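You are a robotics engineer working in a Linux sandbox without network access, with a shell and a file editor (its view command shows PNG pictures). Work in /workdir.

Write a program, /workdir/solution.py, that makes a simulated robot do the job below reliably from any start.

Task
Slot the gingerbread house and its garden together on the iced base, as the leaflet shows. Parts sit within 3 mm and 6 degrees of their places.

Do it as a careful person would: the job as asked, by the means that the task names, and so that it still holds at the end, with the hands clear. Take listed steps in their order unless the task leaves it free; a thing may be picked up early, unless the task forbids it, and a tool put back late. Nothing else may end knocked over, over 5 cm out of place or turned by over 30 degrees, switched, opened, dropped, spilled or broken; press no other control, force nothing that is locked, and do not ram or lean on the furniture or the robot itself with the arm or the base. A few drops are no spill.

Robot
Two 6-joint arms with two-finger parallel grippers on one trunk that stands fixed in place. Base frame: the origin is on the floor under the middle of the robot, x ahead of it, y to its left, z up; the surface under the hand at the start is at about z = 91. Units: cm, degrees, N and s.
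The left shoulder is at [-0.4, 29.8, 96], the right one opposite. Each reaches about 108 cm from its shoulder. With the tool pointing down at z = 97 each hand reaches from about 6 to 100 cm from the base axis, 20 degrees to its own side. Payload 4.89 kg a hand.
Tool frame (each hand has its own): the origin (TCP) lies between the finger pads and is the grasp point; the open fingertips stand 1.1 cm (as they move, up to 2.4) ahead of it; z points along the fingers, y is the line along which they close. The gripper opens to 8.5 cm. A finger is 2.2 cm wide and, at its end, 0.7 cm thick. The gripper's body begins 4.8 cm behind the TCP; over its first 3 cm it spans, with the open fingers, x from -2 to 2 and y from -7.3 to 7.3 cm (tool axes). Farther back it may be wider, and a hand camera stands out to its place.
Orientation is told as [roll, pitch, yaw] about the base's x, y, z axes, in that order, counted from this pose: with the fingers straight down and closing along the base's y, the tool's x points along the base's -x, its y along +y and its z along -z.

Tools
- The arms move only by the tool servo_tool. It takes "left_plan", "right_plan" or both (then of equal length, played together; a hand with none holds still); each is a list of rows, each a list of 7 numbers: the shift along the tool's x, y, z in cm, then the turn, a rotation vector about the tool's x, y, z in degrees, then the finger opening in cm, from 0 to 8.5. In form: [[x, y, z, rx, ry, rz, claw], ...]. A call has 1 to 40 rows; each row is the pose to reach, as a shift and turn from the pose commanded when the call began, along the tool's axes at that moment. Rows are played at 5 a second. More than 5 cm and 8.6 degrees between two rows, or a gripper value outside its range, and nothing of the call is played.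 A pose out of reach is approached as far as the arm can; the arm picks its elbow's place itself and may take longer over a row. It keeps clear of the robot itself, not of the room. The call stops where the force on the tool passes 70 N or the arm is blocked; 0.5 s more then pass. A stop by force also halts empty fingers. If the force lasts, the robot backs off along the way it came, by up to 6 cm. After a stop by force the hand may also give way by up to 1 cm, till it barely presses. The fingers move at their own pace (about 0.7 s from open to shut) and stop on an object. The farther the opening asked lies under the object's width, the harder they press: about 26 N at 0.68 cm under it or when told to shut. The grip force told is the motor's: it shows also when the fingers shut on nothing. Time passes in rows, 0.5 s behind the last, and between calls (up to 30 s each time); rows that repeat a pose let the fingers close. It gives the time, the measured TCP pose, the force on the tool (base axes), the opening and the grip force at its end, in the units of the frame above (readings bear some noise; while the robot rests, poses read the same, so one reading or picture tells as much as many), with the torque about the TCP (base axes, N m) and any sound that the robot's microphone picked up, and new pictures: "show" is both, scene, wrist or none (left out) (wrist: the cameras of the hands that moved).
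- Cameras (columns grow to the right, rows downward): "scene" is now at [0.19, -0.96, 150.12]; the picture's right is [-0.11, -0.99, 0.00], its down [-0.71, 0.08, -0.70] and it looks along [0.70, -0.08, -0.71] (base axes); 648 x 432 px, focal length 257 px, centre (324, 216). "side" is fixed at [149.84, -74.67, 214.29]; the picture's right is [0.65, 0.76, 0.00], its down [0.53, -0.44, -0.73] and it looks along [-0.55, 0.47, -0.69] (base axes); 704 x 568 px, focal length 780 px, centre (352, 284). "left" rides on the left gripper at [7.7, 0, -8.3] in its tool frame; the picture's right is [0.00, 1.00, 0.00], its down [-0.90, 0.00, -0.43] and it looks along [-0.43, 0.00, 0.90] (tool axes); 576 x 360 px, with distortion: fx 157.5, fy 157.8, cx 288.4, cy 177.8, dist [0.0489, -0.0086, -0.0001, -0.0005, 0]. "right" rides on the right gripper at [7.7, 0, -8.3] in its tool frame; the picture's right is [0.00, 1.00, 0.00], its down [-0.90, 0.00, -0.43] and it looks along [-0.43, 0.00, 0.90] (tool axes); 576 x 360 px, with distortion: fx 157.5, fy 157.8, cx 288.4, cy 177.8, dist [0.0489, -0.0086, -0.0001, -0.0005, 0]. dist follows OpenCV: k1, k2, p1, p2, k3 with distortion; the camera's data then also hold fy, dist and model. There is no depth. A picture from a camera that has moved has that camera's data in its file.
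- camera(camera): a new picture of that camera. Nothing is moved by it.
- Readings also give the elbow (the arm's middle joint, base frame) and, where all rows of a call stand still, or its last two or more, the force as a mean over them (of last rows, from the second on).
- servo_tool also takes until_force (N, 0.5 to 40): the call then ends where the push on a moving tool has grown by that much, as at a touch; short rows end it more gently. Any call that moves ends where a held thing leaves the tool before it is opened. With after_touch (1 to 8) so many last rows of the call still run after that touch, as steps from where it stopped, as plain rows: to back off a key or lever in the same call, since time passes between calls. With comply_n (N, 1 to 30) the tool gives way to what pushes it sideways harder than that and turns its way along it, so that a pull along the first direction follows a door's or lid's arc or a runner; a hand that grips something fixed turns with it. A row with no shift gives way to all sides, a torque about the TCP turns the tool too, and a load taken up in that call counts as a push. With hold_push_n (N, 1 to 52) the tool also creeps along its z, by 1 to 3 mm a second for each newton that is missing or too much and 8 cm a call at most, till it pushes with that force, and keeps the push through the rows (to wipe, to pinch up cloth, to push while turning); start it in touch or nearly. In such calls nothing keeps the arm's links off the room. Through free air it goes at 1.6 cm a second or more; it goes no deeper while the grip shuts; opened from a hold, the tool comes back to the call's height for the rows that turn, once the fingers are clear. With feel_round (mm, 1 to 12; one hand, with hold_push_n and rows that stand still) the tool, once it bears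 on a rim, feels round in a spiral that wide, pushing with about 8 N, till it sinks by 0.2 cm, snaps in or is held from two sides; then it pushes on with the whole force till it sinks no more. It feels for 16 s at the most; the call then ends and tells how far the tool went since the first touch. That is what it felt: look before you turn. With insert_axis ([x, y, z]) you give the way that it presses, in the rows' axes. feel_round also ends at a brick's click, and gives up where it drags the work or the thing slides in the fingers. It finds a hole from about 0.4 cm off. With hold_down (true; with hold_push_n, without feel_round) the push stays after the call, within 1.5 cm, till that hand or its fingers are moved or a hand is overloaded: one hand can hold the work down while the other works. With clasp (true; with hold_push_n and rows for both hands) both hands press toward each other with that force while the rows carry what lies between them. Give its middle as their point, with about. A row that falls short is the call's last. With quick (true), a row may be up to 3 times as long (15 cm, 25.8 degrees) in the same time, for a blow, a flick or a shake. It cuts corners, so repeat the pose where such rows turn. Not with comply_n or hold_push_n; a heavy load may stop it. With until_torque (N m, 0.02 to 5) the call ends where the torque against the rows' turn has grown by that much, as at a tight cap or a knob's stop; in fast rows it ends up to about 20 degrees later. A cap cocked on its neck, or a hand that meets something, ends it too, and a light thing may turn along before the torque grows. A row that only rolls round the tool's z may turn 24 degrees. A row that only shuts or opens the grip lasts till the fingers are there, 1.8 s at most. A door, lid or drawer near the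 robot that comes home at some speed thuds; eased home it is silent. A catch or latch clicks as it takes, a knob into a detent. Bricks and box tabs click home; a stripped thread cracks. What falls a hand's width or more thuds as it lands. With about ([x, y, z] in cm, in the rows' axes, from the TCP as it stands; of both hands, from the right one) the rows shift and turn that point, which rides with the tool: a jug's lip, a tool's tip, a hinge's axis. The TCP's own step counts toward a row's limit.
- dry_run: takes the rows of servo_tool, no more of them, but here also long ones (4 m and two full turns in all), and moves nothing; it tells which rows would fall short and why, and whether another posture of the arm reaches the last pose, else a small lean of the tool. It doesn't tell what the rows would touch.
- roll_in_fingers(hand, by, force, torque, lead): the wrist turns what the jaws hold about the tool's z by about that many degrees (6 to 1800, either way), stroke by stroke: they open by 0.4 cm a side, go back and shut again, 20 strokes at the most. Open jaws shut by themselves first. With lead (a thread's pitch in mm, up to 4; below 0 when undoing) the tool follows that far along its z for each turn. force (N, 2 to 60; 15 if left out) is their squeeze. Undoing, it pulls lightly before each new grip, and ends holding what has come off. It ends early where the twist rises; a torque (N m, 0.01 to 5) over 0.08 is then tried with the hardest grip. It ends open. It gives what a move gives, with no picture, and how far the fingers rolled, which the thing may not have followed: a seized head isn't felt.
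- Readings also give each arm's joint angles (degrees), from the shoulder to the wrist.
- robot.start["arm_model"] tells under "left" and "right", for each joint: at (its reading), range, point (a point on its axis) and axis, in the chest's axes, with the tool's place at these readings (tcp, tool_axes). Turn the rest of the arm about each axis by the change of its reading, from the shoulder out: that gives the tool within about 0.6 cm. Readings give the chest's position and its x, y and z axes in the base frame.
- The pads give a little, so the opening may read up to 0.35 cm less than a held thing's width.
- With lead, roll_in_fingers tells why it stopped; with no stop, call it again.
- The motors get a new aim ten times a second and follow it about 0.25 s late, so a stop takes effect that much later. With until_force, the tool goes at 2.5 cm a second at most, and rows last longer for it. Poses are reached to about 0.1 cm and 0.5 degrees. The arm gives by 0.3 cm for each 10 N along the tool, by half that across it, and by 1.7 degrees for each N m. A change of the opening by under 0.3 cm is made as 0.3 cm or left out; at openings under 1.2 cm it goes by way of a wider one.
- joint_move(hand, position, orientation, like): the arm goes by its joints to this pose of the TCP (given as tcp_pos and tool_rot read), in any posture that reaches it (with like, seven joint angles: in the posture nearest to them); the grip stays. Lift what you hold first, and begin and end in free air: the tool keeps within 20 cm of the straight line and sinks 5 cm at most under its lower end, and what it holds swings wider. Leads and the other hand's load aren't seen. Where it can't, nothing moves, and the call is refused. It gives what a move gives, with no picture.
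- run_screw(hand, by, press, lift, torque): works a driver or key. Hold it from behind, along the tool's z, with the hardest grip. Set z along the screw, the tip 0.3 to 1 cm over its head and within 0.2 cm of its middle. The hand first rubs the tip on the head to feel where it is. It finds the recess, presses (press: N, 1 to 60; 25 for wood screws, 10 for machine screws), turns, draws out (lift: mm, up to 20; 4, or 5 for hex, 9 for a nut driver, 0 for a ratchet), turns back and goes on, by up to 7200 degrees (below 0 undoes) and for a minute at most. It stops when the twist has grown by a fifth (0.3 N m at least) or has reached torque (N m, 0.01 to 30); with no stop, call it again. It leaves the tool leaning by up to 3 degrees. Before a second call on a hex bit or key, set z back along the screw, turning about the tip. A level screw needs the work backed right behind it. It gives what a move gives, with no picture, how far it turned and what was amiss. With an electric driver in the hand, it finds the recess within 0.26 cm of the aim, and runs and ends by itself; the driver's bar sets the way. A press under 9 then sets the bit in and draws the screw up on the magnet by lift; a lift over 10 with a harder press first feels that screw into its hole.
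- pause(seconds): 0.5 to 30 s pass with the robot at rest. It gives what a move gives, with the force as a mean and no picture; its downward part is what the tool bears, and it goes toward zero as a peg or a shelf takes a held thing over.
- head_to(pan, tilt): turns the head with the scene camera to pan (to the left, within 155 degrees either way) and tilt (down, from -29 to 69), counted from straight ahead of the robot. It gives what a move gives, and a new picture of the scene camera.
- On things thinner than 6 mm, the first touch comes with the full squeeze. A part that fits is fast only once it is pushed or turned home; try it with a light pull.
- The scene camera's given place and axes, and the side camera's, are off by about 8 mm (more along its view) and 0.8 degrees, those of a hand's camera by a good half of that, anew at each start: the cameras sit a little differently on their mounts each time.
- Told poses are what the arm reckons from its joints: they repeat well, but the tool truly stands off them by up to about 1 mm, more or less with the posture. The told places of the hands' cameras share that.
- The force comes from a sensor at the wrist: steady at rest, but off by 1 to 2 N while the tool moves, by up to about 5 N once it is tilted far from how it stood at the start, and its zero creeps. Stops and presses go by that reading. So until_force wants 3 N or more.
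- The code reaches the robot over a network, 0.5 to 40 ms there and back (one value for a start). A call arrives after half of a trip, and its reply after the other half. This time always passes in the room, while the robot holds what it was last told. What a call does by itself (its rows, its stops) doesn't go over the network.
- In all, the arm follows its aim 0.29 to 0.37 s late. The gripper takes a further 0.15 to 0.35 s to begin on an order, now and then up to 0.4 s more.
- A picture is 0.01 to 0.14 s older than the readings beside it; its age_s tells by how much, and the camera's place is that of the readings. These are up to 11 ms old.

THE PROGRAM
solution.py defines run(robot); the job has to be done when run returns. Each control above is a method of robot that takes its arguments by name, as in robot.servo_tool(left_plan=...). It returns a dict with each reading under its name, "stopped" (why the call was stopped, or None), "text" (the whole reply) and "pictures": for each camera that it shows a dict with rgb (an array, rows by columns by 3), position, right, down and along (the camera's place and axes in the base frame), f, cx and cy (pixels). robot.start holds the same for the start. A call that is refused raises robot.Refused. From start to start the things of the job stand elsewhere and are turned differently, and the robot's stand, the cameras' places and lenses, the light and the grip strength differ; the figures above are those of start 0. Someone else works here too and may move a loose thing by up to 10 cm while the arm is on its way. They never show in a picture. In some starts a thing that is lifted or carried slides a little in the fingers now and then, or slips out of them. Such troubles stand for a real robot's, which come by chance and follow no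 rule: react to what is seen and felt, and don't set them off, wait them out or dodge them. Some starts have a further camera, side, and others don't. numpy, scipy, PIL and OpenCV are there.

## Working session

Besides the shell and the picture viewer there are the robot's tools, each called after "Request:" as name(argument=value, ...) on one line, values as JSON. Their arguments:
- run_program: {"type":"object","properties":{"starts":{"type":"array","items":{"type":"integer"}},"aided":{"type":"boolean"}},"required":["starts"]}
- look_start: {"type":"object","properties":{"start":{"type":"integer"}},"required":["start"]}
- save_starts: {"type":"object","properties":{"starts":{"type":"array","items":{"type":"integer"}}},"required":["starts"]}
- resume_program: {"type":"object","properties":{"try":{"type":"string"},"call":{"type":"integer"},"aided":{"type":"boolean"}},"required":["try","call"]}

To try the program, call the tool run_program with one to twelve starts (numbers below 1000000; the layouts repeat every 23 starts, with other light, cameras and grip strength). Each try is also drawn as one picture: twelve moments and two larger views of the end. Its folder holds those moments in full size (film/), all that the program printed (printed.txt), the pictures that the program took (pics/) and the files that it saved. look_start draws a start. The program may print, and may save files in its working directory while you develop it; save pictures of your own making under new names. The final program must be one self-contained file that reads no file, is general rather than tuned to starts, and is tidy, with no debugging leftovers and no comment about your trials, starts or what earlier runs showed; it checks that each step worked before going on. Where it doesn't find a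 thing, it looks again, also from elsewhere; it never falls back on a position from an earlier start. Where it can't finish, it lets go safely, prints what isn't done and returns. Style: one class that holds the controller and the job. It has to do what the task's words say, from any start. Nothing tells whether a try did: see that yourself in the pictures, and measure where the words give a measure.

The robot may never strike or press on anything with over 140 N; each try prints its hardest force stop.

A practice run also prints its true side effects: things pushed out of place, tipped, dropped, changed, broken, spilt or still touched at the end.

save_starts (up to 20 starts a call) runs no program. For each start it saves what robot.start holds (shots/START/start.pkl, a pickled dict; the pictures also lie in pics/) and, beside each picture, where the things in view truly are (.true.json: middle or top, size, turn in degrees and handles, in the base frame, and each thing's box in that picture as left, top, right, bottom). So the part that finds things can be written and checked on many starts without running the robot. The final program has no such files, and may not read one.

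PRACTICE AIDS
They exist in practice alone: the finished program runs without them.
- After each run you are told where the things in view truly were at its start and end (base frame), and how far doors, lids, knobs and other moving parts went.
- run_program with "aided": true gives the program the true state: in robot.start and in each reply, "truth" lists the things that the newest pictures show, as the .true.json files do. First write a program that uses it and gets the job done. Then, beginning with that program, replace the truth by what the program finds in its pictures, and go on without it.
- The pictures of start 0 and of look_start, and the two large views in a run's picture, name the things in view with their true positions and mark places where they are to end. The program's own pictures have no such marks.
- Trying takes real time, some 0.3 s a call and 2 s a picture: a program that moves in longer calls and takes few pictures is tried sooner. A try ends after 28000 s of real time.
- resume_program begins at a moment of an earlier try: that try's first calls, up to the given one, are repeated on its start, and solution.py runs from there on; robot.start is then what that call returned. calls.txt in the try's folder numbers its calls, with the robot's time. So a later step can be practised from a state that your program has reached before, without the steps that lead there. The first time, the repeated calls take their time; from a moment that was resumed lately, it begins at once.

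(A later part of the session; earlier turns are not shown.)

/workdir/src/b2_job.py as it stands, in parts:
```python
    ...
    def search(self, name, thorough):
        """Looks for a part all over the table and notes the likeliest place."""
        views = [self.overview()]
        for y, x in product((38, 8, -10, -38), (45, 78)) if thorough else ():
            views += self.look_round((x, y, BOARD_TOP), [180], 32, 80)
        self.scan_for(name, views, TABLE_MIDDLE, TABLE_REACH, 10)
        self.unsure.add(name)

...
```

```bash
cd /workdir && sed -n 90,325p src/b2_job.py
```

```text
        lying = pose(turn=(90, 0, 0)) @ pose(-np.mean(bounds_of(SHAPES[kind_of(name)]), axis=0))
        return self.scan(name, views, around, extent, heights, 2 * yaws, lying)

    def measure_seated(self, name, views):
        """Measures a part that was left in its place. It may have leant over or crept along."""
        left_at = self.local[name]
        seat = min((PLACES[name] @ seat for _, seat in self.seats(name)),
                   key=lambda seat: norm(seat - left_at))
        leans = (0, -2, 2, -4, 4, -6, 6, -8, 8) if is_support(name) else (0,)
        creeps = np.arange(-1.25, 1.3, 0.25) if kind_of(name) in ON_RIDGE else (0,)
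        choices = [pose(creep * Y) @ seat @ pose(-0.6 * UP, lean * X) @ pose(0.6 * UP)
                   for lean, creep in product(leans, creeps)]
        share = self.choose_pose(name, [left_at, *choices], lambda: self.match([name], views))
        if "lollipop" in name:
            self.fit({name: spread(0.4, 0.01)}, views, 7)
            ball, tip = self.local[name][:3, 3], carry(seat, (0, 0, -STICK))
            self.local[name] = pose(ball) @ turn_onto(UP, ball - tip)
        elif is_plate(name):
            self.fit({name: IN_SLOT}, views, 2)
            if share < 0.5 and self.match([name], views) < 0.6:
                self.fit({name: spread(0.3, 3)}, views, 4)
        else:
            self.fit({name: spread(0.3, 3)}, views, 4)
        if "candy" in name:  # moved by a pair of stripes, it looks much the same
            choices = [self.local[name] @ pose(2 * STRIPE * pairs * X) for pairs in (0, 1, -1, 2, -2)]
            self.choose_pose(name, choices, lambda: self.agreement([name], views)[0])

    def measure_loose(self, name, views):
        """Measures a part that lies about; tells whether the views show its colour anywhere."""
        before = self.local[name]
        scanned = not is_plate(name) and self.scan_for(name, views, self.middle_of(name), 13, 3) > 0.25
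        if not scanned:
            self.local[name] = before
        if "lollipop" in name:
            if scanned:
                self.fit({name: spread(0.7, 0.01)}, views, 7)
                self.find_stick(name, views, 180)
            return scanned
        if scanned:
            self.fit({name: spread(0.7, 6)}, views, 7)
        if "candy" in name and scanned and self.match([name], views) > 0.5:
            return True
        found = self.tumble(name, views, spread((6, 6, 3), 120)) > 0.3
        if "candy" in name:
            along, _, _, middle = self.local[name][:3].T
            self.local[name] = from_axes(middle, np.cross(along, np.cross(UP, along)), np.cross(UP, along))
        return found and self.match([name], views) > 0.4

    def recognise(self, name, views):
        """Measures a part in views of the spot where it was; tells whether they show it."""
        if self.parent[name] == "base":
            if not self.recognise_base(views):
                return False
            self.measure_seated(name, views)
        elif self.parent[name] == "board":
            self.fit({name: spread((0.1, 0.05, 0.05), 0.3)}, views, 2)
        elif not self.measure_loose(name, views):
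            return False
        return self.match([name], views) > 0.35

    def locate(self, name):
        """Measures a part from close by, and searches the table if it isn't where it was.

        While it isn't known how a part lies or stands, the hands keep well above it.
        """
        for attempt in range(7):
            if name not in self.local:
                self.search(name, thorough=attempt > 0)
            middle, first = self.middle_of(name), yaw_of(self.pose_of(name)) - 90 + 50 * attempt
            from_afar = name in self.unsure
            distance, elevation = (30, 62) if from_afar else (20, 50)
            views = self.look_round(middle, first + np.array([0, 120, 240]), distance, elevation)
            if self.recognise(name, views):
                self.unsure.discard(name)
                if not from_afar and norm(self.middle_of(name) - middle) < 4:
                    return True
            elif self.parent[name] == "board" and attempt < 2:
                self.locate_board()
            elif from_afar and attempt % 2:
                self.forget(name)
            elif attempt > 0 or self.parent[name] is None:
                self.lose(name, middle)
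        return False

    def is_placed(self, name):
        """Whether a part sits home in its place.

        A lollipop leans as its hole lets it, and so does a plate as long as the parts that are to
        hold it upright are still to come.
        """
        now, place = inv(self.pose_of("base")) @ self.pose_of(name), PLACES[name]
        point, limit = carry(inv(self.pose_of(name)), self.middle_of(name)), 6
        if "lollipop" in name:
            point, limit = (0, 0, -STICK), 9
        elif any(name in SUPPORTS[part] and self.parent.get(part) != "base" for part in SUPPORTS):
            point, limit = (0, 0, 0), 10
        if "lollipop" in name or "candy" in name:
            axis = 2 if "lollipop" in name else 0
            turn = min(angle(now[:3, axis], sign * place[:3, axis]) for sign in (1, -1))
        else:
            turn = min(norm(numbers_of(inv(now) @ place @ twin)[3:]) for twin in (SAME, HALF_TURN))
        slides = "roof" in name or "candy" in name
        return norm(carry(now, point) - carry(place, point)) < (0.27 if slides else 0.33) and turn < limit

    # ------------------------------------------------------------ choosing a hold

    def holds(self, name):
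        """Ways to hold a part: a cost, and the tool's pose in the part's frame."""
        how = HANDLING[kind_of(name)]
        if "lollipop" in name or "roof" in name:
            frame = SAME if "roof" in name else inv(self.pose_of(name)) @ pose(self.pose_of(name)[:3, 3])
            spots = [(0, frame @ pose((0, 0, how.pinch), (0, 0, turn))) for turn in range(0, 360, 12)]
            leans = range(-60, 61, 15)
        else:
            rolls = (0, 20, -20) if "candy" in name else (0,)
            asides = (0, 0.6, -0.6, 1.2, -1.2) if "fence" in name or "wall" in name else (0,)
            spots = [(abs(aside) + abs(roll) / 10 + 4 * rise,
                      pose(turn=(roll, 0, 0)) @ pose((aside, 0, how.pinch + rise), (0, 0, turn)))
                     for roll, aside, rise, turn in product(rolls, asides, (0, 0.15), (0, 180))]
            leans = range(-40, 41, 10)
        for (cost, spot), lean in product(spots, leans):
            sine = np.sin(np.radians(lean))
            hold = (spot @ pose(turn=(0, lean, 0)) @ FINGERS_DOWN
                    @ pose((0.6 * sine, 0, 0.95 - 0.35 * abs(sine) - finger_tip(how.width))))
            stick = carry(inv(hold), -UP * np.linspace(1.2, STICK, 16)[:, None])
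            if "lollipop" not in name or distance_to(gripper(2.3), stick, np.full(16, 0.27), 1) > 0.05:
                yield cost + abs(lean) / 15, hold

    def seats(self, name):
        """The poses that a part may take in its place, which all look alike, each with a cost."""
        if "lollipop" in name:
            return [(0, pose(turn=(0, 0, turn))) for turn in range(0, 360, 15)]
        rolls = (0, 20, -20) if "candy" in name else (0,)
        return [(turn / 400, pose(turn=(0, 0, turn)) @ pose(turn=(roll, 0, 0)))
                for turn, roll in product((0, 180), rolls)]

    @staticmethod
    def makeshift_holds(name):
        """Ways to hold a part that serve only to take it anew: a cost, the hold, its width and opening."""
        for (rank, (tips, pointing, closing, width, opening)), x, y, flip, lean in product(
                enumerate(MAKESHIFTS[kind_of(name)]), (1, -1), (1, -1), (1, -1), (0, 15, -15)):
            mirror = np.array([x, y, 1])
            at_tips = from_axes(mirror * tips, mirror * pointing, flip * mirror * closing)
            hold = at_tips @ pose((0, 0, -0.015 * abs(lean)), (0, lean, 0)) @ pose((0, 0, -finger_tip(width)))
            yield 20 + rank + abs(lean) / 10, (hold, width, opening, True)

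    def aim_for(self, name):
        """A part's place; a little uphill of it for one that has time to creep along the ridge."""
        uphill = np.clip(2.4 * self.pose_of("base")[2, 1], -0.17, 0.17) * (kind_of(name) in ON_RIDGE)
        return pose(uphill * (0.35 if self.finishing else 1) * Y) @ PLACES[name]

    def drift(self, name):
        """How far a part that is in its place has crept along the ridge or tipped, if that matters.

        A lollipop that doesn't stand upright rolls into a corner of its hole. Only on a sloping base
        does it come to rest against a side.
        """
        x, y, z = (inv(self.pose_of("base")) @ self.pose_of(name) - self.aim_for(name))[:3, 3]
        if "lollipop" in name:
            limit = 0.46 if angle(self.pose_of("base")[:3, 2], UP) > 2 or self.eased.count(name) > 5 else 0.2
            return np.hypot(x, y) if abs(z) < 0.25 and limit < np.hypot(x, y) < 0.8 else 0
        return y if kind_of(name) in ON_RIDGE and np.hypot(x, z) < 0.25 and 0.19 < abs(y) < 4 else 0

    def over_place(self, name, seat, height, aside=(0, 0)):
        """The pose of a part that is so high over its place."""
        return self.pose_of("base") @ self.aim_for(name) @ pose((*aside, height)) @ seat

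    @staticmethod
    def pick_poses(place, hold):
        """The tool's poses for a part at this place: on it, drawn back from it, and lifting it."""
        grasp = place @ hold
        return [grasp, grasp @ pose((0, 0, -APPROACH)), pose(LIFT * UP) @ grasp]

    def place_poses(self, name, hold, seat):
        tool = self.over_place(name, seat, 0) @ hold
        return [tool, tool @ pose((0, 0, -APPROACH)),
                self.over_place(name, seat, HANDLING[kind_of(name)].entry + HOVER) @ hold]

    @staticmethod
    def effort(hand, tools):
        """A cost for working at these tool poses; endless where one is out of reach."""
        cost = angle(tools[0][:3, 2], -UP) ** 2 / 1500 + norm(tools[0][:3, 3] - shoulder_of(hand)) / 30
        worst = 0
        for tool in tools:
            if np.isfinite(worst):
                worst = max(worst, strain(joints_for(hand, tool)))
        return cost + worst

    def has_room(self, grasp, name, tools, margin=0.1):
        """Whether the open hand is clear of everything but the part at these poses and between."""
        between = [tools[0] @ step(share * numbers_of(inv(tools[0]) @ tool))
                   for tool in tools[1:] for share in (0.3, 0.6, 1)]
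        for tool in [tools[0], *between]:
            joints = joints_for(grasp.hand, tool)
            if joints is None or self.clearance(grasp.hand, joints, grasp.opening, margin, [name]) < margin:
                return False
        return True

    def seats_for(self, hand, name, hold):
        """The seats that the hand reaches with this hold, each with its cost, the best first."""
        camera = (hold @ self.local[hand + " camera"])[:3, 3]
        choices = []
        for cost, seat in self.seats(name):
            behind_roof = ramp(carry(seat, camera)[1], 2, 5) if "lollipop" in name else 0
            cost += self.effort(hand, self.place_poses(name, hold, seat)) + 2 * behind_roof
            if np.isfinite(cost):
                choices.append((cost, seat))
        return cheapest_first(choices)

    def grasps(self, name, hands, tried):
        """The grasps with which the part can be taken, each with its cost, the best first."""
        how, choices = HANDLING[kind_of(name)], []
        holds = [(cost, (hold, how.width, how.opening, False)) for cost, hold in self.holds(name)]
        if self.parent[name] is None and ("lollipop" not in name or len(tried) > 1):
            holds += self.makeshift_holds(name)
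        for hand, (cost, hold) in product(hands, holds):
            grasp = Grasp(hand, *hold)
            tools = self.pick_poses(self.pose_of(name), grasp.hold)
            cost += self.effort(hand, tools) + 1.5 * tried.count(hand)
            cost += 3 * sum(norm((tools[0] - missed) * (1, 1, 1, 0.2)) < 0.8 for missed in self.missed)
            if np.isfinite(cost) and self.has_room(grasp, name, tools[:1]):
                choices.append((cost, grasp))
        return cheapest_first(choices)

    def choose(self, name, hands, tried=()):
        """Grasps to take the part with: first those that also bring it to its place."""
        grasps = self.grasps(name, hands, tried)
        direct = [(cost + more, grasp, seat) for cost, grasp in grasps if not grasp.makeshift
                  for more, seat in self.seats_for(grasp.hand, name, grasp.hold)]
        direct = (grasp for _, grasp, seat in cheapest_first(direct)
                  if self.has_room(grasp, name, self.place_poses(name, grasp.hold, seat)))
        others = [grasp for _, grasp in grasps if self.parent[name] not in ("board", "base")]
        for grasp in chain(islice(direct, 40), others):
            tools = self.pick_poses(self.pose_of(name), grasp.hold)
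            if self.has_room(grasp, name, tools[:2] if self.parent[name] in SIDES else tools):
                yield grasp
```

```bash
cd /workdir && sed -n 390,830p src/b2_job.py
```

```text
        return [place for _, place in cheapest_first(choices)[:60]]

    # ------------------------------------------------------------ picking and placing

    def grip(self, grasp):
        """Closes the fingers on a part, no harder than it takes; tells whether they hold it."""
        for squeeze in SQUEEZES:
            self.set_fingers(grasp.hand, grasp.opening)
            self.set_fingers(grasp.hand, max(grasp.width - squeeze, 0))
            if self.grips[grasp.hand] > LIGHT_GRIP:
                break
        return self.is_holding(grasp)

    def is_holding(self, grasp):
        return (self.grips[grasp.hand] > 1
                and abs(self.gaps[grasp.hand] - grasp.width) < 0.27 + 0.04 * grasp.width)

    def carry_to(self, grasp, goal):
        return self.is_holding(grasp) and self.travel(grasp.hand, goal)

    def draw_back(self, grasp):
        self.set_fingers(grasp.hand, grasp.opening)
        self.shift(grasp.hand, -APPROACH * self.tools[grasp.hand][:3, 2])

    def let_go(self, grasp, name, parent=None):
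        """Opens the fingers and draws them back. A part that has slipped out lies somewhere below."""
        if self.is_holding(grasp):
            self.put(name, self.pose_of(name), parent)
        else:
            self.lose(name, self.middle_of(name))
        self.draw_back(grasp)

    def reach_for(self, name, grasps):
        """Makes a hand stand ready for the first of the grasps that it gets to, and gives that."""
        for grasp in islice(grasps, 20):
            self.set_fingers(grasp.hand, grasp.opening)
            if self.travel(grasp.hand, self.pick_poses(self.pose_of(name), grasp.hold)[1]):
                return grasp
        return None

    def take(self, grasp, name):
        """Grips the part with the hand that stands ready at it; tells whether it holds it."""
        hand = grasp.hand
        view, before = self.snap(hand), self.local[name]
        self.fit({name: spread(0.05, 0.2)}, [view], 2)
        if self.match([name], [view]) < 0.25:
            self.local[name] = before
            return False
        ready, goal, short = self.tools[hand], self.pose_of(name) @ grasp.hold, 0
        if not self.glide(hand, goal, 0.15, TOUCH):  # a touch at the very end leaves hold enough
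            self.shift(hand, -0.2 * goal[:3, 2])
            short = (inv(self.tools[hand]) @ goal)[2, 3]
        if short < 0.55 and self.grip(grasp):
            self.put(name, self.tools[hand] @ pose(short * UP) @ inv(grasp.hold), hand)
            return True
        self.set_fingers(hand, grasp.opening)
        self.glide(hand, ready)
        self.missed.append(goal)
        return False

    def hold_out(self, grasp, name):
        """Holds a part where the other hand can take it in the usual way; tells whether it does."""
        giver, taker = grasp.hand, other(grasp.hand)
        fingers = gripper_points(self.openings[taker])
        holds = [(cost + abs(angle((self.local[name] @ hold)[:3, 2], UP) - 100) / 10, self.local[name] @ hold)
                 for cost, hold in self.holds(name)]
        holds = [hold for _, hold in cheapest_first(holds) if
                 distance_to(gripper(grasp.opening), carry(hold, fingers[:, :3]), fingers[:, 3], 1) > 0.4]
        choices = []
        for spot, yaw, share, hold in product(MEETING_POINTS, range(0, 360, 30), (0.35, 0.5, 0.65), holds[:4]):
            giving = pose(spot, (0, 0, yaw)) @ turn_onto(UP * (1 - share) + hold[:3, 2] * share + 0.01 * X, -UP)
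            taking = self.pick_poses(giving, hold)[:2]
            cost = self.effort(giver, self.pick_poses(giving, SAME)[:2]) + self.effort(taker, taking)
            if np.isfinite(cost):
                choices.append((cost + spot[2] / 4, giving, taking))
        for _, giving, taking in cheapest_first(choices):
            posture = joints_for(giver, giving)
            if (all(self.clearance(taker, joints_for(taker, tool), self.openings[taker], 1, [name],
                                   other_joints=posture) > 0.3 for tool in taking)
                    and self.clearance(giver, posture, grasp.opening, 4, load=self.load_of(giver)) > 3
                    and self.carry_to(grasp, giving)):
                return True
        return False

    def hand_over(self, grasp, name):
        """Has the other hand take a held part in the usual way; gives the grasp that then has it."""
        taker = other(grasp.hand)
        self.make_way_for(grasp.hand)
        self.set_fingers(taker, HANDLING[kind_of(name)].opening)
        for turn in (0, 40, 80) if self.hold_out(grasp, name) else ():
            views = [view for azimuth in (0, 120, 240) for view in self.look(
                taker, self.middle_of(name), [slanted(azimuth + turn, 45, 22)], clear_to=6)]
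            if not self.is_holding(grasp):
                break
            self.tumble(name, views + [self.snap(grasp.hand)], spread(0.7, 25))
            taken = self.reach_for(name, self.choose(name, [taker]))
            if taken and self.take(taken, name):
                self.draw_back(grasp)
                return taken
        return grasp

    def drag(self, name):
        """Draws a loose part a little way with a finger tip; gives the hand that did, if one did."""
        for hand, (start, end, above, _) in islice(self.drags(name), 20):
            self.set_fingers(hand, 0)
            if self.travel(hand, above):
                if self.glide(hand, pose(0.6 * UP) @ start, 0.15, TOUCH):
                    self.shift(hand, -UP, 0.05, TOUCH)
                    self.shift(hand, (end - start)[:3, 3], 0.1, 2 * TOUCH)
                self.shift(hand, LIFT * UP)
                return hand
        return None

    def ease_home(self, grasp, name):
        """Stands a gripped lollipop upright, or moves a part along the ridge, without lifting it.

        On a sloping base the stick's end is set against the low side of its hole, which then props it.
        """
        now, place = self.pose_of(name), self.over_place(name, SAME, 0)
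        if "lollipop" in name:
            downhill = place[:3, :2] @ np.clip(-60 * place[2, :2], -1, 1)
            upright = from_axes(place[:3, 3], place[:3, 2] - 0.05 * downhill, now[:3, 1])
            self.glide(grasp.hand, upright @ inv(self.local[name]), 0.07)
        else:
            self.shift(grasp.hand, -self.drift(name) * self.pose_of("base")[:3, 1], 0.05)
        self.let_go(grasp, name, "base")
        self.eased.append(name)

    def show(self, grasp, spot):
        """Holds a part over a spot, in view of the other hand; gives tool poses that turn it round."""
        hand, watcher = grasp.hand, other(grasp.hand)
        postures = [np.r_[joints_for(hand, spot)[:5], roll] for roll in range(-150, 151, 60)]
        tools = [arm_at(hand, joints)[0] for joints in postures]
        sight = (spot[:3, 3] - UP, [slanted(turn, 35, 19) for turn in range(0, 360, 90)], None, 3, postures)
        if (all(self.clearance(hand, joints, grasp.opening, 2) >= 2 for joints in postures)
                and list(islice(self.viewpoints(watcher, *sight), 1))
                and self.carry_to(grasp, tools[0]) and self.look(watcher, *sight)):
            return tools
        return []

    def measure_stick(self, grasp, name):
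        """Turns a held lollipop round over a bare spot, where the other hand makes out its stick."""
        hand, watcher = grasp.hand, other(grasp.hand)
        self.set_fingers(watcher, 2)
        spots = [pose(spot + 8 * UP, (0, 0, 90 * SIDES[hand])) @ FINGERS_DOWN
                 for spot in self.bare_spots(hand, 7)]
        choices = [(self.effort(hand, [spot]) + norm(spot[:3, 3] - shoulder_of(watcher)) / 20
                    + norm(spot[:3, 3] - self.tools[hand][:3, 3]) / 60, spot) for spot in spots]
        tried, tools = [], []
        for cost, spot in cheapest_first(choices):
            if (not tools and np.isfinite(cost) and self.is_holding(grasp)
                    and all(norm(spot - earlier) > 5 for earlier in tried)):
                tried.append(spot)
                tools = self.show(grasp, spot)
        views = [self.snap(watcher) for tool in tools if self.carry_to(grasp, tool)] + [self.snap(hand)]
        mount, before = self.local[watcher + " camera"], self.local[name]
        self.fit({name: spread(0.3, 0.01), watcher + " camera": spread(0.1, 0.1)}, views, 7, [name])
        found = self.find_stick(name, views, 30) > 1
        self.local[watcher + " camera"] = mount
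        if not found:
            self.local[name] = before
        return found

    def measure_held(self, grasp, name, views, reach):
        """Measures the held part and its place in the same views; tells whether they show both.

        A plate's own camera sees it edge on. So that view tells how it lies across its slot, and
        the other hand's views tell how it has slid between the pads.
        """
        if not self.recognise_base(views):
            return False
        if "lollipop" in name:
            unmoved = self.match([name], views) > 0.35
            if not unmoved:
                self.fit({name: spread(0.3, 0.01)}, views, 12)
            return unmoved
        for support in SUPPORTS.get(name, ()):
            self.measure_seated(support, views)
        watcher, seen = other(grasp.hand) + " camera", [name, *self.landmarks()]
        mount, before = self.local[watcher], self.local[name]
        loose = spread((0.3, 0.05, 0.3), 4)
        if is_plate(name):
            slid = numbers_of(before @ grasp.hold) * (1, 0, 1, 0, 1, 0)
            self.local[name] = step(slid) @ inv(grasp.hold)
            loose = spread((0.3, 0.001, 0.3), (0.01, 3, 0.01))
        if len(views) > 1 or not is_plate(name):
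            spreads = {name: loose, "base": spread(0.1, 0.2), watcher: spread(0.08, 0.15),
                       **dict.fromkeys(SUPPORTS.get(name, ()), IN_SLOT / 2)}
            self.fit(spreads, views, reach, seen)
            if self.match([name], views) < 0.45:
                fitted = dict(self.local)
                self.local.update({name: before, watcher: mount})
                self.tumble(name, views, loose * spread(3.5, 10))
                self.fit(spreads, views, 4, seen)
                if self.match([name], views) < 0.5:
                    self.local = fitted
        found = self.match([name], views) > 0.35
        self.local[watcher] = mount
        if not found:
            self.local[name] = before
        elif is_plate(name):
            self.fit({name: spread((0.001, 0.02, 0.001), (0.2, 0.01, 0.2)), "base": spread(0.04, 0.1)},
                     views[-1:], 2, seen)
        return found

    def watch(self, grasp, name, goal, veer):
        """Has the other hand look at the held part; gives the hands that see it, if any do."""
        hand, watcher = grasp.hand, other(grasp.hand)
        foot = carry(self.pose_of(name), (0, 0, HANDLING[kind_of(name)].foot))
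        facing = yaw_of(self.over_place(name, SAME, 0)) + veer
        self.set_fingers(watcher, 2)
        for azimuths, elevation in (((55, 125), 30), ((30, 150), 45)):
            views = [view for azimuth in azimuths if "lollipop" not in name for view in self.look(
                watcher, foot, [slanted(facing + azimuth + turn, elevation, 21) for turn in (0, 180)],
                postures=[joints_for(hand, goal)])]
            if self.measure_held(grasp, name, views + [self.snap(hand)], 12):
                return [watcher, hand] if views else [hand]
        return []

    def way_in(self, name, seat, aside):
        """The poses that a part passes on its way in, from just over its place on.

        Where the plates under it lean, it catches one after the other and draws them upright.
        """
        top, catch = HANDLING[kind_of(name)].entry + 0.5, CATCH.get(kind_of(name))
        leans = [(0, 0)] * (catch is None)
        for support in SUPPORTS.get(name, ()):
            _, normal, _, origin = (inv(PLACES[name]) @ self.local[support])[:3].T
            crossing = (inv(PLACES[name]) @ PLACES[support])[0, 3]
            leans.append((normal @ (origin - catch * UP) / normal[0] - crossing, crossing))
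        leans.sort(key=lambda lean: -abs(lean[0]))
        (first, crossing), (last, _) = leans[0], leans[-1]
        if abs(first - last) > 0.15:
            dip = 4.5 * np.sign(crossing)
            stages = [(first, top, dip), (first, catch - 0.15, dip), (last, catch - 0.15, dip),
                      (last, catch - 0.6, 0), (0, catch - 0.7, 0)]
        elif abs(first) > 0.08:
            stages = [((first + last) / 2, top, 0), ((first + last) / 2, catch - 0.6, 0),
                      (0, catch - 0.7, 0)]
        else:
            stages = [(0, top, 0)]
        return [self.over_place(name, pose(turn=(0, dip, 0)) @ seat, height, aside + (along, 0))
                for along, height, dip in stages]

    def align(self, hand, name, wanted):
        """Brings the held part's lowest end to where it is wanted, as near as whole steps allow."""
        foot = (0, 0, HANDLING[kind_of(name)].foot)
        weights = np.array([1 if "lollipop" in name else 0.4, 1, 0.08])
        nudges = np.array(list(product(range(-2, 3), repeat=3))) * STEPS[:3]
        for _ in range(6):
            aim = inv(self.tools[hand]) @ wanted
            turn = numbers_of(aim @ inv(self.local[name]))[3:]
            if norm(turn) < 0.6 and norm((carry(inv(aim) @ self.local[name], foot) - foot) * weights) < 0.02:
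                return
            options = []
            for extra in product((0, 1, -1), (0, 1, -1), (0,)):
                whole = (np.round(turn / STEPS[3:]) + extra) * STEPS[3:]
                need = carry(aim, foot) - carry(pose(turn=whole) @ self.local[name], foot)
                shifts = np.round(need / STEPS[:3]) * STEPS[:3] + nudges
                misses = norm((need - shifts) @ aim[:3, :3] * weights, axis=1) + 0.01 * norm(shifts, axis=1)
                options.append((np.hypot(misses.min(), 0.025 * norm(whole - turn)) + 0.006 * whole.any(),
                                np.r_[shifts[misses.argmin()], whole]))
            move = min(options, key=lambda option: option[0])[1]
            if norm(move) < 0.01:
                return
            self.glide(hand, self.tools[hand] @ step(move))

    def lower(self, grasp, name, place, way):
        """Lowers the held part till it bears on something; gives how high it is over the place.

        It ends without a push, which would flick the part over as the fingers open.
        """
        hand, hanging = grasp.hand, self.forces[grasp.hand]
        heights = [np.inf, (self.pose_of(name)[:3, 3] - place[:3, 3]) @ way]
        while heights[-1] > 0.1 and heights[-2] - heights[-1] > 0.1 and self.is_holding(grasp):
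            self.shift(hand, -(heights[-1] + 0.15) * way, 0.07, TOUCH)
            heights.append((self.pose_of(name)[:3, 3] - place[:3, 3]) @ way)
        for _ in range(2):
            if (self.forces[hand] - hanging) @ way > 1.5:
                self.shift(hand, 0.1 * way)
        return heights[-1]

    def try_seat(self, grasp, name, seat, aside, cameras):
        """Measures the held part and lowers it once; gives how high it stopped, or None."""
        hand, top = grasp.hand, HANDLING[kind_of(name)].entry + 0.5

        def has_room():
            return self.has_room(grasp, name, self.place_poses(name, inv(self.local[name]), seat), -0.1)

        if not has_room():
            return None
        self.glide(hand, self.over_place(name, seat, top, aside) @ inv(self.local[name]), touch=2 * TOUCH)
        views = [self.snap(camera) for camera in cameras]
        if not (self.measure_held(grasp, name, views, 4) and has_room()):
            return None
        start, *stages = self.way_in(name, seat, aside)
        self.align(hand, name, start)
        for stage in stages:
            if not self.glide(hand, stage @ inv(self.local[name]), 0.07, TOUCH):
                break
        place = self.over_place(name, SAME, 0)
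        height = self.lower(grasp, name, place, place[:3, 2])
        if height < SEATED:
            views = [self.snap(camera) for camera in cameras]
            if min(self.match([thing], views) for thing in (name, "base")) < 0.35:
                self.measure_held(grasp, name, views, 12)
                height = (inv(self.over_place(name, SAME, 0)) @ self.pose_of(name))[2, 3]
        if not self.is_holding(grasp):
            return None
        if height >= SEATED:
            self.shift(hand, (top - height) * place[:3, 2], 0.15)
        return height

    def free_seats(self, grasp, name):
        """The seats that the hand can bring its part to, each with the tool's poses for it."""
        hold = inv(self.local[name])
        for _, seat in self.seats_for(grasp.hand, name, hold):
            tools = self.place_poses(name, hold, seat)
            if self.has_room(grasp, name, tools):
                yield seat, tools

    def place(self, grasp, name):
        """Brings the held part into its place, and lets go only if it went in."""
        for asides, veer in zip(tries(name), (0, 15, -15)):
            self.make_way_for(grasp.hand)
            if "lollipop" in name and any(self.free_seats(grasp, name)):
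                self.measure_stick(grasp, name)
                self.make_way_for(grasp.hand)
            for seat, tools in self.free_seats(grasp, name):
                if self.carry_to(grasp, tools[2]):
                    break
            else:
                return
            cameras = self.watch(grasp, name, tools[0], veer)
            for aside in asides if cameras else ():
                height = self.try_seat(grasp, name, seat, aside, cameras)
                if height is None:
                    break
                if height < SEATED:
                    self.let_go(grasp, name, "base")
                    return

    def set_down(self, grasp, name, origin):
        """Puts the held part aside: in its rack, on a handy spot, where it was, or straight below."""
        hand, places = grasp.hand, []
        if self.is_holding(grasp):
            self.make_way_for(hand)
            if name in RACKED and not grasp.makeshift:
                slots = [self.pose_of("board") @ pose(RACKED[name]) @ twin for twin in (SAME, HALF_TURN)]
                places = [(slot, "board") for slot in sorted(slots, key=lambda slot: norm(slot - origin))]
            places += [(place, None) for place in (*self.handy_places(grasp, name), origin)]
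        for place, parent in places:
            tools = self.pick_poses(place, inv(self.local[name]))
            if self.has_room(grasp, name, tools) and self.carry_to(grasp, tools[2]):
                break
        else:
            place, parent = pose((TABLE_TOP - self.middle_of(name)[2]) * UP) @ self.pose_of(name), None
        height = self.lower(grasp, name, place, UP)
        for aside in np.vstack(TRIES[:, 1:]) * (0.15, 0.07):
            if parent and height > 0.5 and self.is_holding(grasp):
                self.shift(hand, (LIFT - height) * UP, 0.15)
                self.align(hand, name, pose(LIFT * UP) @ place @ pose((*aside, 0)))
                height = self.lower(grasp, name, place, UP)
        self.let_go(grasp, name, parent if height < 0.5 else None)

    def move(self, grasp, name):
        """Lifts a gripped part and brings it to its place, or else sets it down again."""
        origin = self.pose_of(name)
        try:
            self.shift(grasp.hand, LIFT * UP, 0.15)
            if grasp.makeshift and "lollipop" not in name:
                grasp = self.hand_over(grasp, name)
            if not grasp.makeshift:
                self.place(grasp, name)
        finally:
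            if self.parent[name] in SIDES:
                self.set_down(grasp, name, origin)

    def assemble(self, name):
        """Brings one part to its place; tells whether it was then seen there."""
        tried = []
        for attempt in range(ATTEMPTS + 1):
            if not self.locate(name):
                return False
            if self.is_placed(name):
                self.put(name, self.pose_of(name), "base")
                if not self.drift(name) or attempt > ATTEMPTS / 2:
                    return True
            covered = self.finishing and kind_of(name) not in UNCOVERED
            if attempt == ATTEMPTS or covered and not self.drift(name):
                return False
            self.park()
            grasp = self.reach_for(name, self.choose(name, SIDES, tried))
            if grasp:
                if self.take(grasp, name):
                    (self.ease_home if covered or self.drift(name) else self.move)(grasp, name)
                tried.append(grasp.hand)
            elif self.parent[name] is None:
                tried.append(self.drag(name))

    def inspect(self):
        """Looks at the finished work, sets right what it can, and gives the parts that are off."""
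        self.finishing = True
        for _ in range(6):
            facing = yaw_of(self.pose_of("base"))
            views = self.look_round(self.middle_of("base") + 5 * UP, facing + np.arange(20, 360, 72), 27, 45)
            doubtful = [name for name in PLACES if name not in self.local or not (
                self.recognise(name, views) and self.is_placed(name) and not self.drift(name))]
            doubtful.sort(key=lambda name: kind_of(name) in ON_RIDGE)  # other work shakes these along
            off = [name for name in doubtful if not self.assemble(name)]
            if off == doubtful:
                break
        return off

    def build(self):
        """Follows the leaflet step by step, and ends with the hands empty and clear."""
        left = list(PLACES)
        try:
            if self.survey():
                while left and self.assemble(left[0]):
                    left.pop(0)
                left = left or self.inspect()
        except Exception as error:
            print(f"The work broke off: {error!r}")
            left = left or ["the last look"]
            for hand in SIDES:
                if self.grips[hand] > 1:
                    self.set_fingers(hand, min(self.gaps[hand] + 1.2, FULL_GAP))
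        self.park()
        print("Not done: " + ", ".join(left) if left else "The house and its garden are complete.")
```

```bash
cd /workdir && grep -h "recognise#.*\(gable\|lower tree\).*True off place" runs/04[012]_*/log.txt runs/036_*/log.txt | sed 's/  */ /g; s/\[ /[/g' | python3 -c "
import sys,re
for l in sys.stdin:
    v=[float(x) for x in re.search(r'off place \[([^]]*)\]',l).group(1).split()]
    if abs(v[3])>3: print(l.strip()[:140])
"; cat mkr; sed -n 1,400p src/z_debug.py | grep -n "states" ; ./lgs 041_start57 130 260
```

```text
415 1394.3 recognise#87 lower tree half 1 True off place [0.02 0. -0.03 -4.24 0.12 -0.05] [0.86, 0.77, 0.84]
450 1513.3 recognise#94 lower tree half 2 True off place [0. -0.01 -0.04 -4.6 0.02 -0.08] [0.86, 0.87, 0.88]
138 458.6 recognise#36 window gable True off place [-0.07 0.06 0.06 -7.75 -0.11 0.11] [0.79, 0.78, 0.8]
177 594.7 recognise#43 door gable True off place [0.02 0.06 0.03 -7.93 0. -0.1 ] [0.71, 0.87, 0.87]
433 1491.0 recognise#89 lower tree half 1 True off place [0.01 0.02 -0.02 -3.23 -0.04 -0.01] [0.89, 0.72, 0.83]
470 1616.7 recognise#96 lower tree half 2 True off place [0.03 0.02 -0.03 -3.73 0.05 -0.11] [0.85, 0.91, 0.93]
140 452.8 recognise#36 window gable True off place [0.06 -0.07 0.04 9.16 -0.04 0.04] [0.89, 0.93, 0.89]
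424 1495.6 recognise#91 lower tree half 1 True off place [0. -0.07 -0.01 6.37 -0.06 -0.04] [0.81, 0.89, 0.76]
461 1632.8 recognise#100 lower tree half 2 True off place [0.02 -0.04 -0.02 6.72 -0.03 0.19] [0.87, 0.83, 0.83]
428 1431.1 recognise#88 lower tree half 1 True off place [-0.01 -0.04 -0.06 4.65 -0.05 0.09] [0.84, 0.69, 0.74]
185 581.3 recognise#44 door gable True off place [0.03 0.08 0.09 -12.49 0.1 0.2 ] [0.73, 0.91, 0.5]
215 679.8 recognise#50 door gable True off place [-0.04 0.07 0.21 -15.22 0.09 -0.19] [0.71, 0.91, 0.57]
253 789.7 recognise#56 door gable True off place [-0.04 0.16 0.13 -13.61 -0.09 -0.08] [0.73, 0.41, 0.2]
524 1721.0 recognise#106 lower tree half 1 True off place [0.02 -0.05 -0.02 -3.77 0.04 -0.04] [0.88, 0.77, 0.88]
146 472.8 recognise#37 window gable True off place [0.02 -0.05 0.05 7.7 -0. -0.07] [0.93, 0.94, 0.87]
415 1463.8 recognise#88 lower tree half 1 True off place [0.05 -0.07 -0.09 3.15 0.02 -0.11] [0.8, 0.73, 0.72]
464 1625.2 recognise#97 lower tree half 2 True off place [-0.03 -0.09 -0.05 4.99 -0.08 0. ] [0.81, 0.8, 0.69]
418 1450.4 recognise#88 lower tree half 1 True off place [0.05 0.04 -0.03 -3.69 0.1 0.09] [0.88, 0.78, 0.81]
453 1536.9 recognise#95 lower tree half 2 True off place [0.08 -0.04 -0.05 4.5 0.09 0.25] [0.86, 0.71, 0.73]
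832 2890.3 recognise#189 window gable True off place [-0.02 -0.06 -0. 5.48 0.07 -0.2 ] [0.87, 0.53, 0.07, 0.88, 0.95] (4s)
854 2980.8 recognise#223 window gable True off place [-0.02 -0.05 0.01 4.75 0.04 -0.04] [0.8, 0.53, 0.13, 0.83, 0.95]
465 1588.2 recognise#95 lower tree half 2 True off place [-0.02 0.03 -0.03 -3.87 -0.03 0.19] [0.8, 0.85, 0.85]
463 1561.2 recognise#95 lower tree half 2 True off place [0.04 -0.01 -0.03 -3.85 0.05 -0.07] [0.86, 0.88, 0.88]
178 591.9 recognise#44 door gable True off place [-0.05 0.12 0.22 -16.71 0.13 -0.07] [0.71, 0.57, 0.53]
212 700.2 recognise#46 door gable True off place [0.05 0.1 0.06 -7.84 0.04 0.02] [0.7, 0.92, 0.88]
471 1594.1 recognise#94 lower tree half 1 True off place [0.03 0. -0.05 -5.02 0.08 0.12] [0.83, 0.77, 0.68]
469 1629.0 recognise#97 lower tree half 1 True off place [-0. 0.03 -0.03 -4.05 0.01 0.06] [0.68, 0.77, 0.89]
447 1523.4 recognise#94 lower tree half 2 True off place [0.01 -0.06 -0.03 3.2 -0.02 0.19] [0.8, 0.77, 0.94]
#!/usr/bin/env python3
# mkr RUN "part name": build solution.py that resumes at that part; prints the call number
import sys,pickle,os,glob
os.system('/workdir/mk')
S=pickle.load(open(glob.glob(f'/workdir/runs/{sys.argv[1]}')[0]+'/states.pkl','rb'))[sys.argv[2]]
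open('/workdir/solution.py','a').write('RESUME = %r\n'%pickle.dumps((sys.argv[2],S))); print('call',S[0])
77:    pickle.dump(STATES, open('states.pkl', 'wb'))
134 lower window gable height 0.02 F [-0.24 -0.22 -0.7 ] grip 8.1 
138 let_go window gable base off place [0.03 -0.1 0.12 -0.12 0.42 0.13] 
138 place window gable True lean 4 
145 rec#37 window gable True off place [0.04 -0.06 0.1 0.2 0.31 0.03] [0.9, 0.9, 0.94] 
145 assemble window gable ==== True (6s)
151 rec#38 door gable True off rack [-0.01 0.04 0.02 0.21 0.05 -0.08] [0.74, 0.6, 0.89] 
156 take door gable left True gap 0.67 grip 22.5 lean 0 F [0.08 -0.08 0.2 ] 
174 lower door gable height 0.11 F [-0.33 0.09 -0.94] grip 22.5 
178 let_go door gable base off place [0.06 0.05 0.2 -0.21 -0.09 0.02] 
178 place door gable True lean 5 
185 rec#44 door gable True off place [0.03 0.08 0.09 -12.49 0.1 0.2 ] [0.73, 0.91, 0.5] 
192 take door gable right True gap 0.64 grip 25.1 lean 17 F [-0.74 -1.26 -0.53] 
204 lower door gable height 0.07 F [-0.1 -0.3 0.5] grip 24.5 
208 let_go door gable base off place [-0.01 -0.08 0.09 -0.21 0.11 -0.15] 
208 place door gable True lean 5 
215 rec#50 door gable True off place [-0.04 0.07 0.21 -15.22 0.09 -0.19] [0.71, 0.91, 0.57] 
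222 take door gable right True gap 0.67 grip 4.0 lean 20 F [-0.87 -1.07 -0.29] 
242 lower door gable height 0.11 F [-0.26 -0.22 -0.76] grip 4.0 
246 let_go door gable base off place [0.03 0.06 0.2 -0.3 -0.08 0.02] 
246 place door gable True lean 5 (4s)
253 rec#56 door gable True off place [-0.04 0.16 0.13 -13.61 -0.09 -0.08] [0.73, 0.41, 0.2] 
260 take door gable left True gap 0.64 grip 26.7 lean 18 F [-0.23 -0.85 -0.61] 
```

```bash
cd /workdir && sed -n 152,232p src/b_job.py; sed -n 488,532p src/b_job.py
```

```text
class GingerbreadBuilder:
    """Keeps a model of the table, moves the arms through it and builds the house."""

    def __init__(self, robot):
        self.robot = robot
        self.tools, self.gaps, self.grips, self.forces = {}, {}, {}, {}
        self.openings = dict.fromkeys(SIDES, FULL_GAP)
        self.parent, self.local, self.tints = {}, {}, {}
        self.unsure, self.eased, self.missed, self.finishing = set(), [], [], False
        self.read(robot.start)
        self.put("table", pose((0, 0, TABLE_TOP)))
        self.put("mast", SAME)
        for hand in SIDES:
            self.put(hand + " camera", self.told_pose(robot.start["pictures"][hand]), hand)

    # ------------------------------------------------------------ the model of the table

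    def put(self, name, world_pose, parent=None):
        """Notes where a thing is; from now on it rides with its parent."""
        self.local[name] = inv(self.pose_of(parent)) @ world_pose
        self.parent[name] = parent

    def lose(self, name, near):
        """Notes that a part is loose, on whatever there is about a point."""
        middle = np.r_[near[:2], self.top_at([near], name) + 1.5]
        self.put(name, pose(middle - self.middle_of(name)) @ self.pose_of(name))
        self.unsure.add(name)

    def forget(self, name):
        self.local.pop(name, None)
        self.parent.pop(name, None)

    def pose_of(self, name, view=None):
        """A thing's pose in the robot's base frame, now or when a view was taken."""
        if name is None:
            return SAME
        if name in SIDES:
            return (view or self).tools[name]
        return self.pose_of(self.parent[name], view) @ self.local[name]

    def middle_of(self, name):
        return carry(self.pose_of(name), np.mean(bounds_of(self.pieces_of(name)), axis=0))

    def pieces_of(self, name, view=None):
        if name in SIDES:
            return gripper(round((view or self).gaps[name], 1))
        if name in PLACES and self.parent[name] in SIDES and ("roof" in name or is_plate(name)):
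            closing = tuple(self.local[name][1, :3].round(1))
            return squashed(kind_of(name), closing, round(self.grips[self.parent[name]]))
        return SHAPES.get(kind_of(name), [])

    def riders(self, name):
        return [n for n, parent in self.parent.items() if parent == name and self.pieces_of(n)]

    def load_of(self, hand):
        """Points all over what a hand holds, in its tool frame."""
        return [carry(self.local[name], p.points[::2])
                for name in self.riders(hand) for p in self.pieces_of(name)]

    def top_at(self, points, *without):
        """The heights of whatever is uppermost at these places on the table, the hands aside."""
        origins = np.array(points) * (1, 1, 0) + 112 * UP
        runs, _ = self.cast(origins, np.tile(-UP, (len(origins), 1)), without=(*SIDES, *without))
        return np.maximum(112 - runs, TABLE_TOP)

    def clearance(self, hand, joints, gap, limit, ignore=(), load=(), other_joints=None):
        """How near the arm, and the points of a load (tool frame), come to anything else."""
        tool, arm = arm_at(hand, joints)
        other_tool, other_arm = arm_at(
            other(hand), self.joints[other(hand)] if other_joints is None else other_joints)
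        balls = np.vstack([gripper_points(round(gap, 1)), *[np.c_[p, np.zeros(len(p))] for p in load]])
        points = np.vstack([carry(tool, balls[:, :3]), arm[:, :3]])
        radii = np.r_[balls[:, 3], arm[:, 3]]
        for name in [*self.local, other(hand)]:
            if name not in ignore and self.parent.get(name) != hand and self.pieces_of(name):
                at = other_tool if name in SIDES else self.pose_of(name)
                limit = distance_to(self.pieces_of(name), carry(inv(at), points), radii, limit)
        return min(limit, (cdist(points, other_arm[:, :3]).min(1) - radii).min() - ARM_RADIUS - 2)

    # ------------------------------------------------------------ moving

        return errors - swelling * edges.outward

    def pair_edges(self, names, views, reach):
        return [edges for name in names for view in views if (edges := self.edges(name, view, reach))]

    def agreement(self, names, views):
        """How many points on the things' edges show where the model has them, and how many should."""
        pairs = self.pair_edges(names, views, 2)
        return (sum((np.abs(self.edge_errors(edges)) < 0.8).sum() for edges in pairs),
                sum(edges.count for edges in pairs))

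    def match(self, names, views):
        """The share of the things' edges that show where the model has them."""
        shown, count = self.agreement(names, views)
        return shown / max(count, 15)

    def choose_pose(self, name, choices, merit):
        """Gives a thing that one of some poses (on its parent) that has the most merit, and gives that."""
        merits = []
        for self.local[name] in choices:
            merits.append(merit())
        self.local[name] = choices[np.argmax(merits)]
        return max(merits)

    def fit(self, spreads, views, reach=4, seen=None):
        """Adjusts the poses of things, each by about its spread, till their edges match the views.

        What rides with a hand is adjusted along the tool's axes, all else along its own.
        """
        before = {name: self.local[name] for name in spreads}
        numbers = np.zeros(6 * len(spreads))

        def errors(trial):
            for name, six in zip(spreads, trial.reshape(-1, 6)):
                in_hand = self.parent[name] in SIDES
                self.local[name] = step(six) @ before[name] if in_hand else before[name] @ step(six)
            return np.concatenate([self.edge_errors(edges) for edges in pairs])

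        for width in [r for r in (12, 7, 4) if r <= reach] + [2.5, 2]:
            pairs = self.pair_edges(seen or spreads, views, width)
            if pairs:
                numbers = solve(errors, np.concatenate(list(spreads.values())), numbers)
                errors(numbers)

    # ------------------------------------------------------------ finding by colours
```

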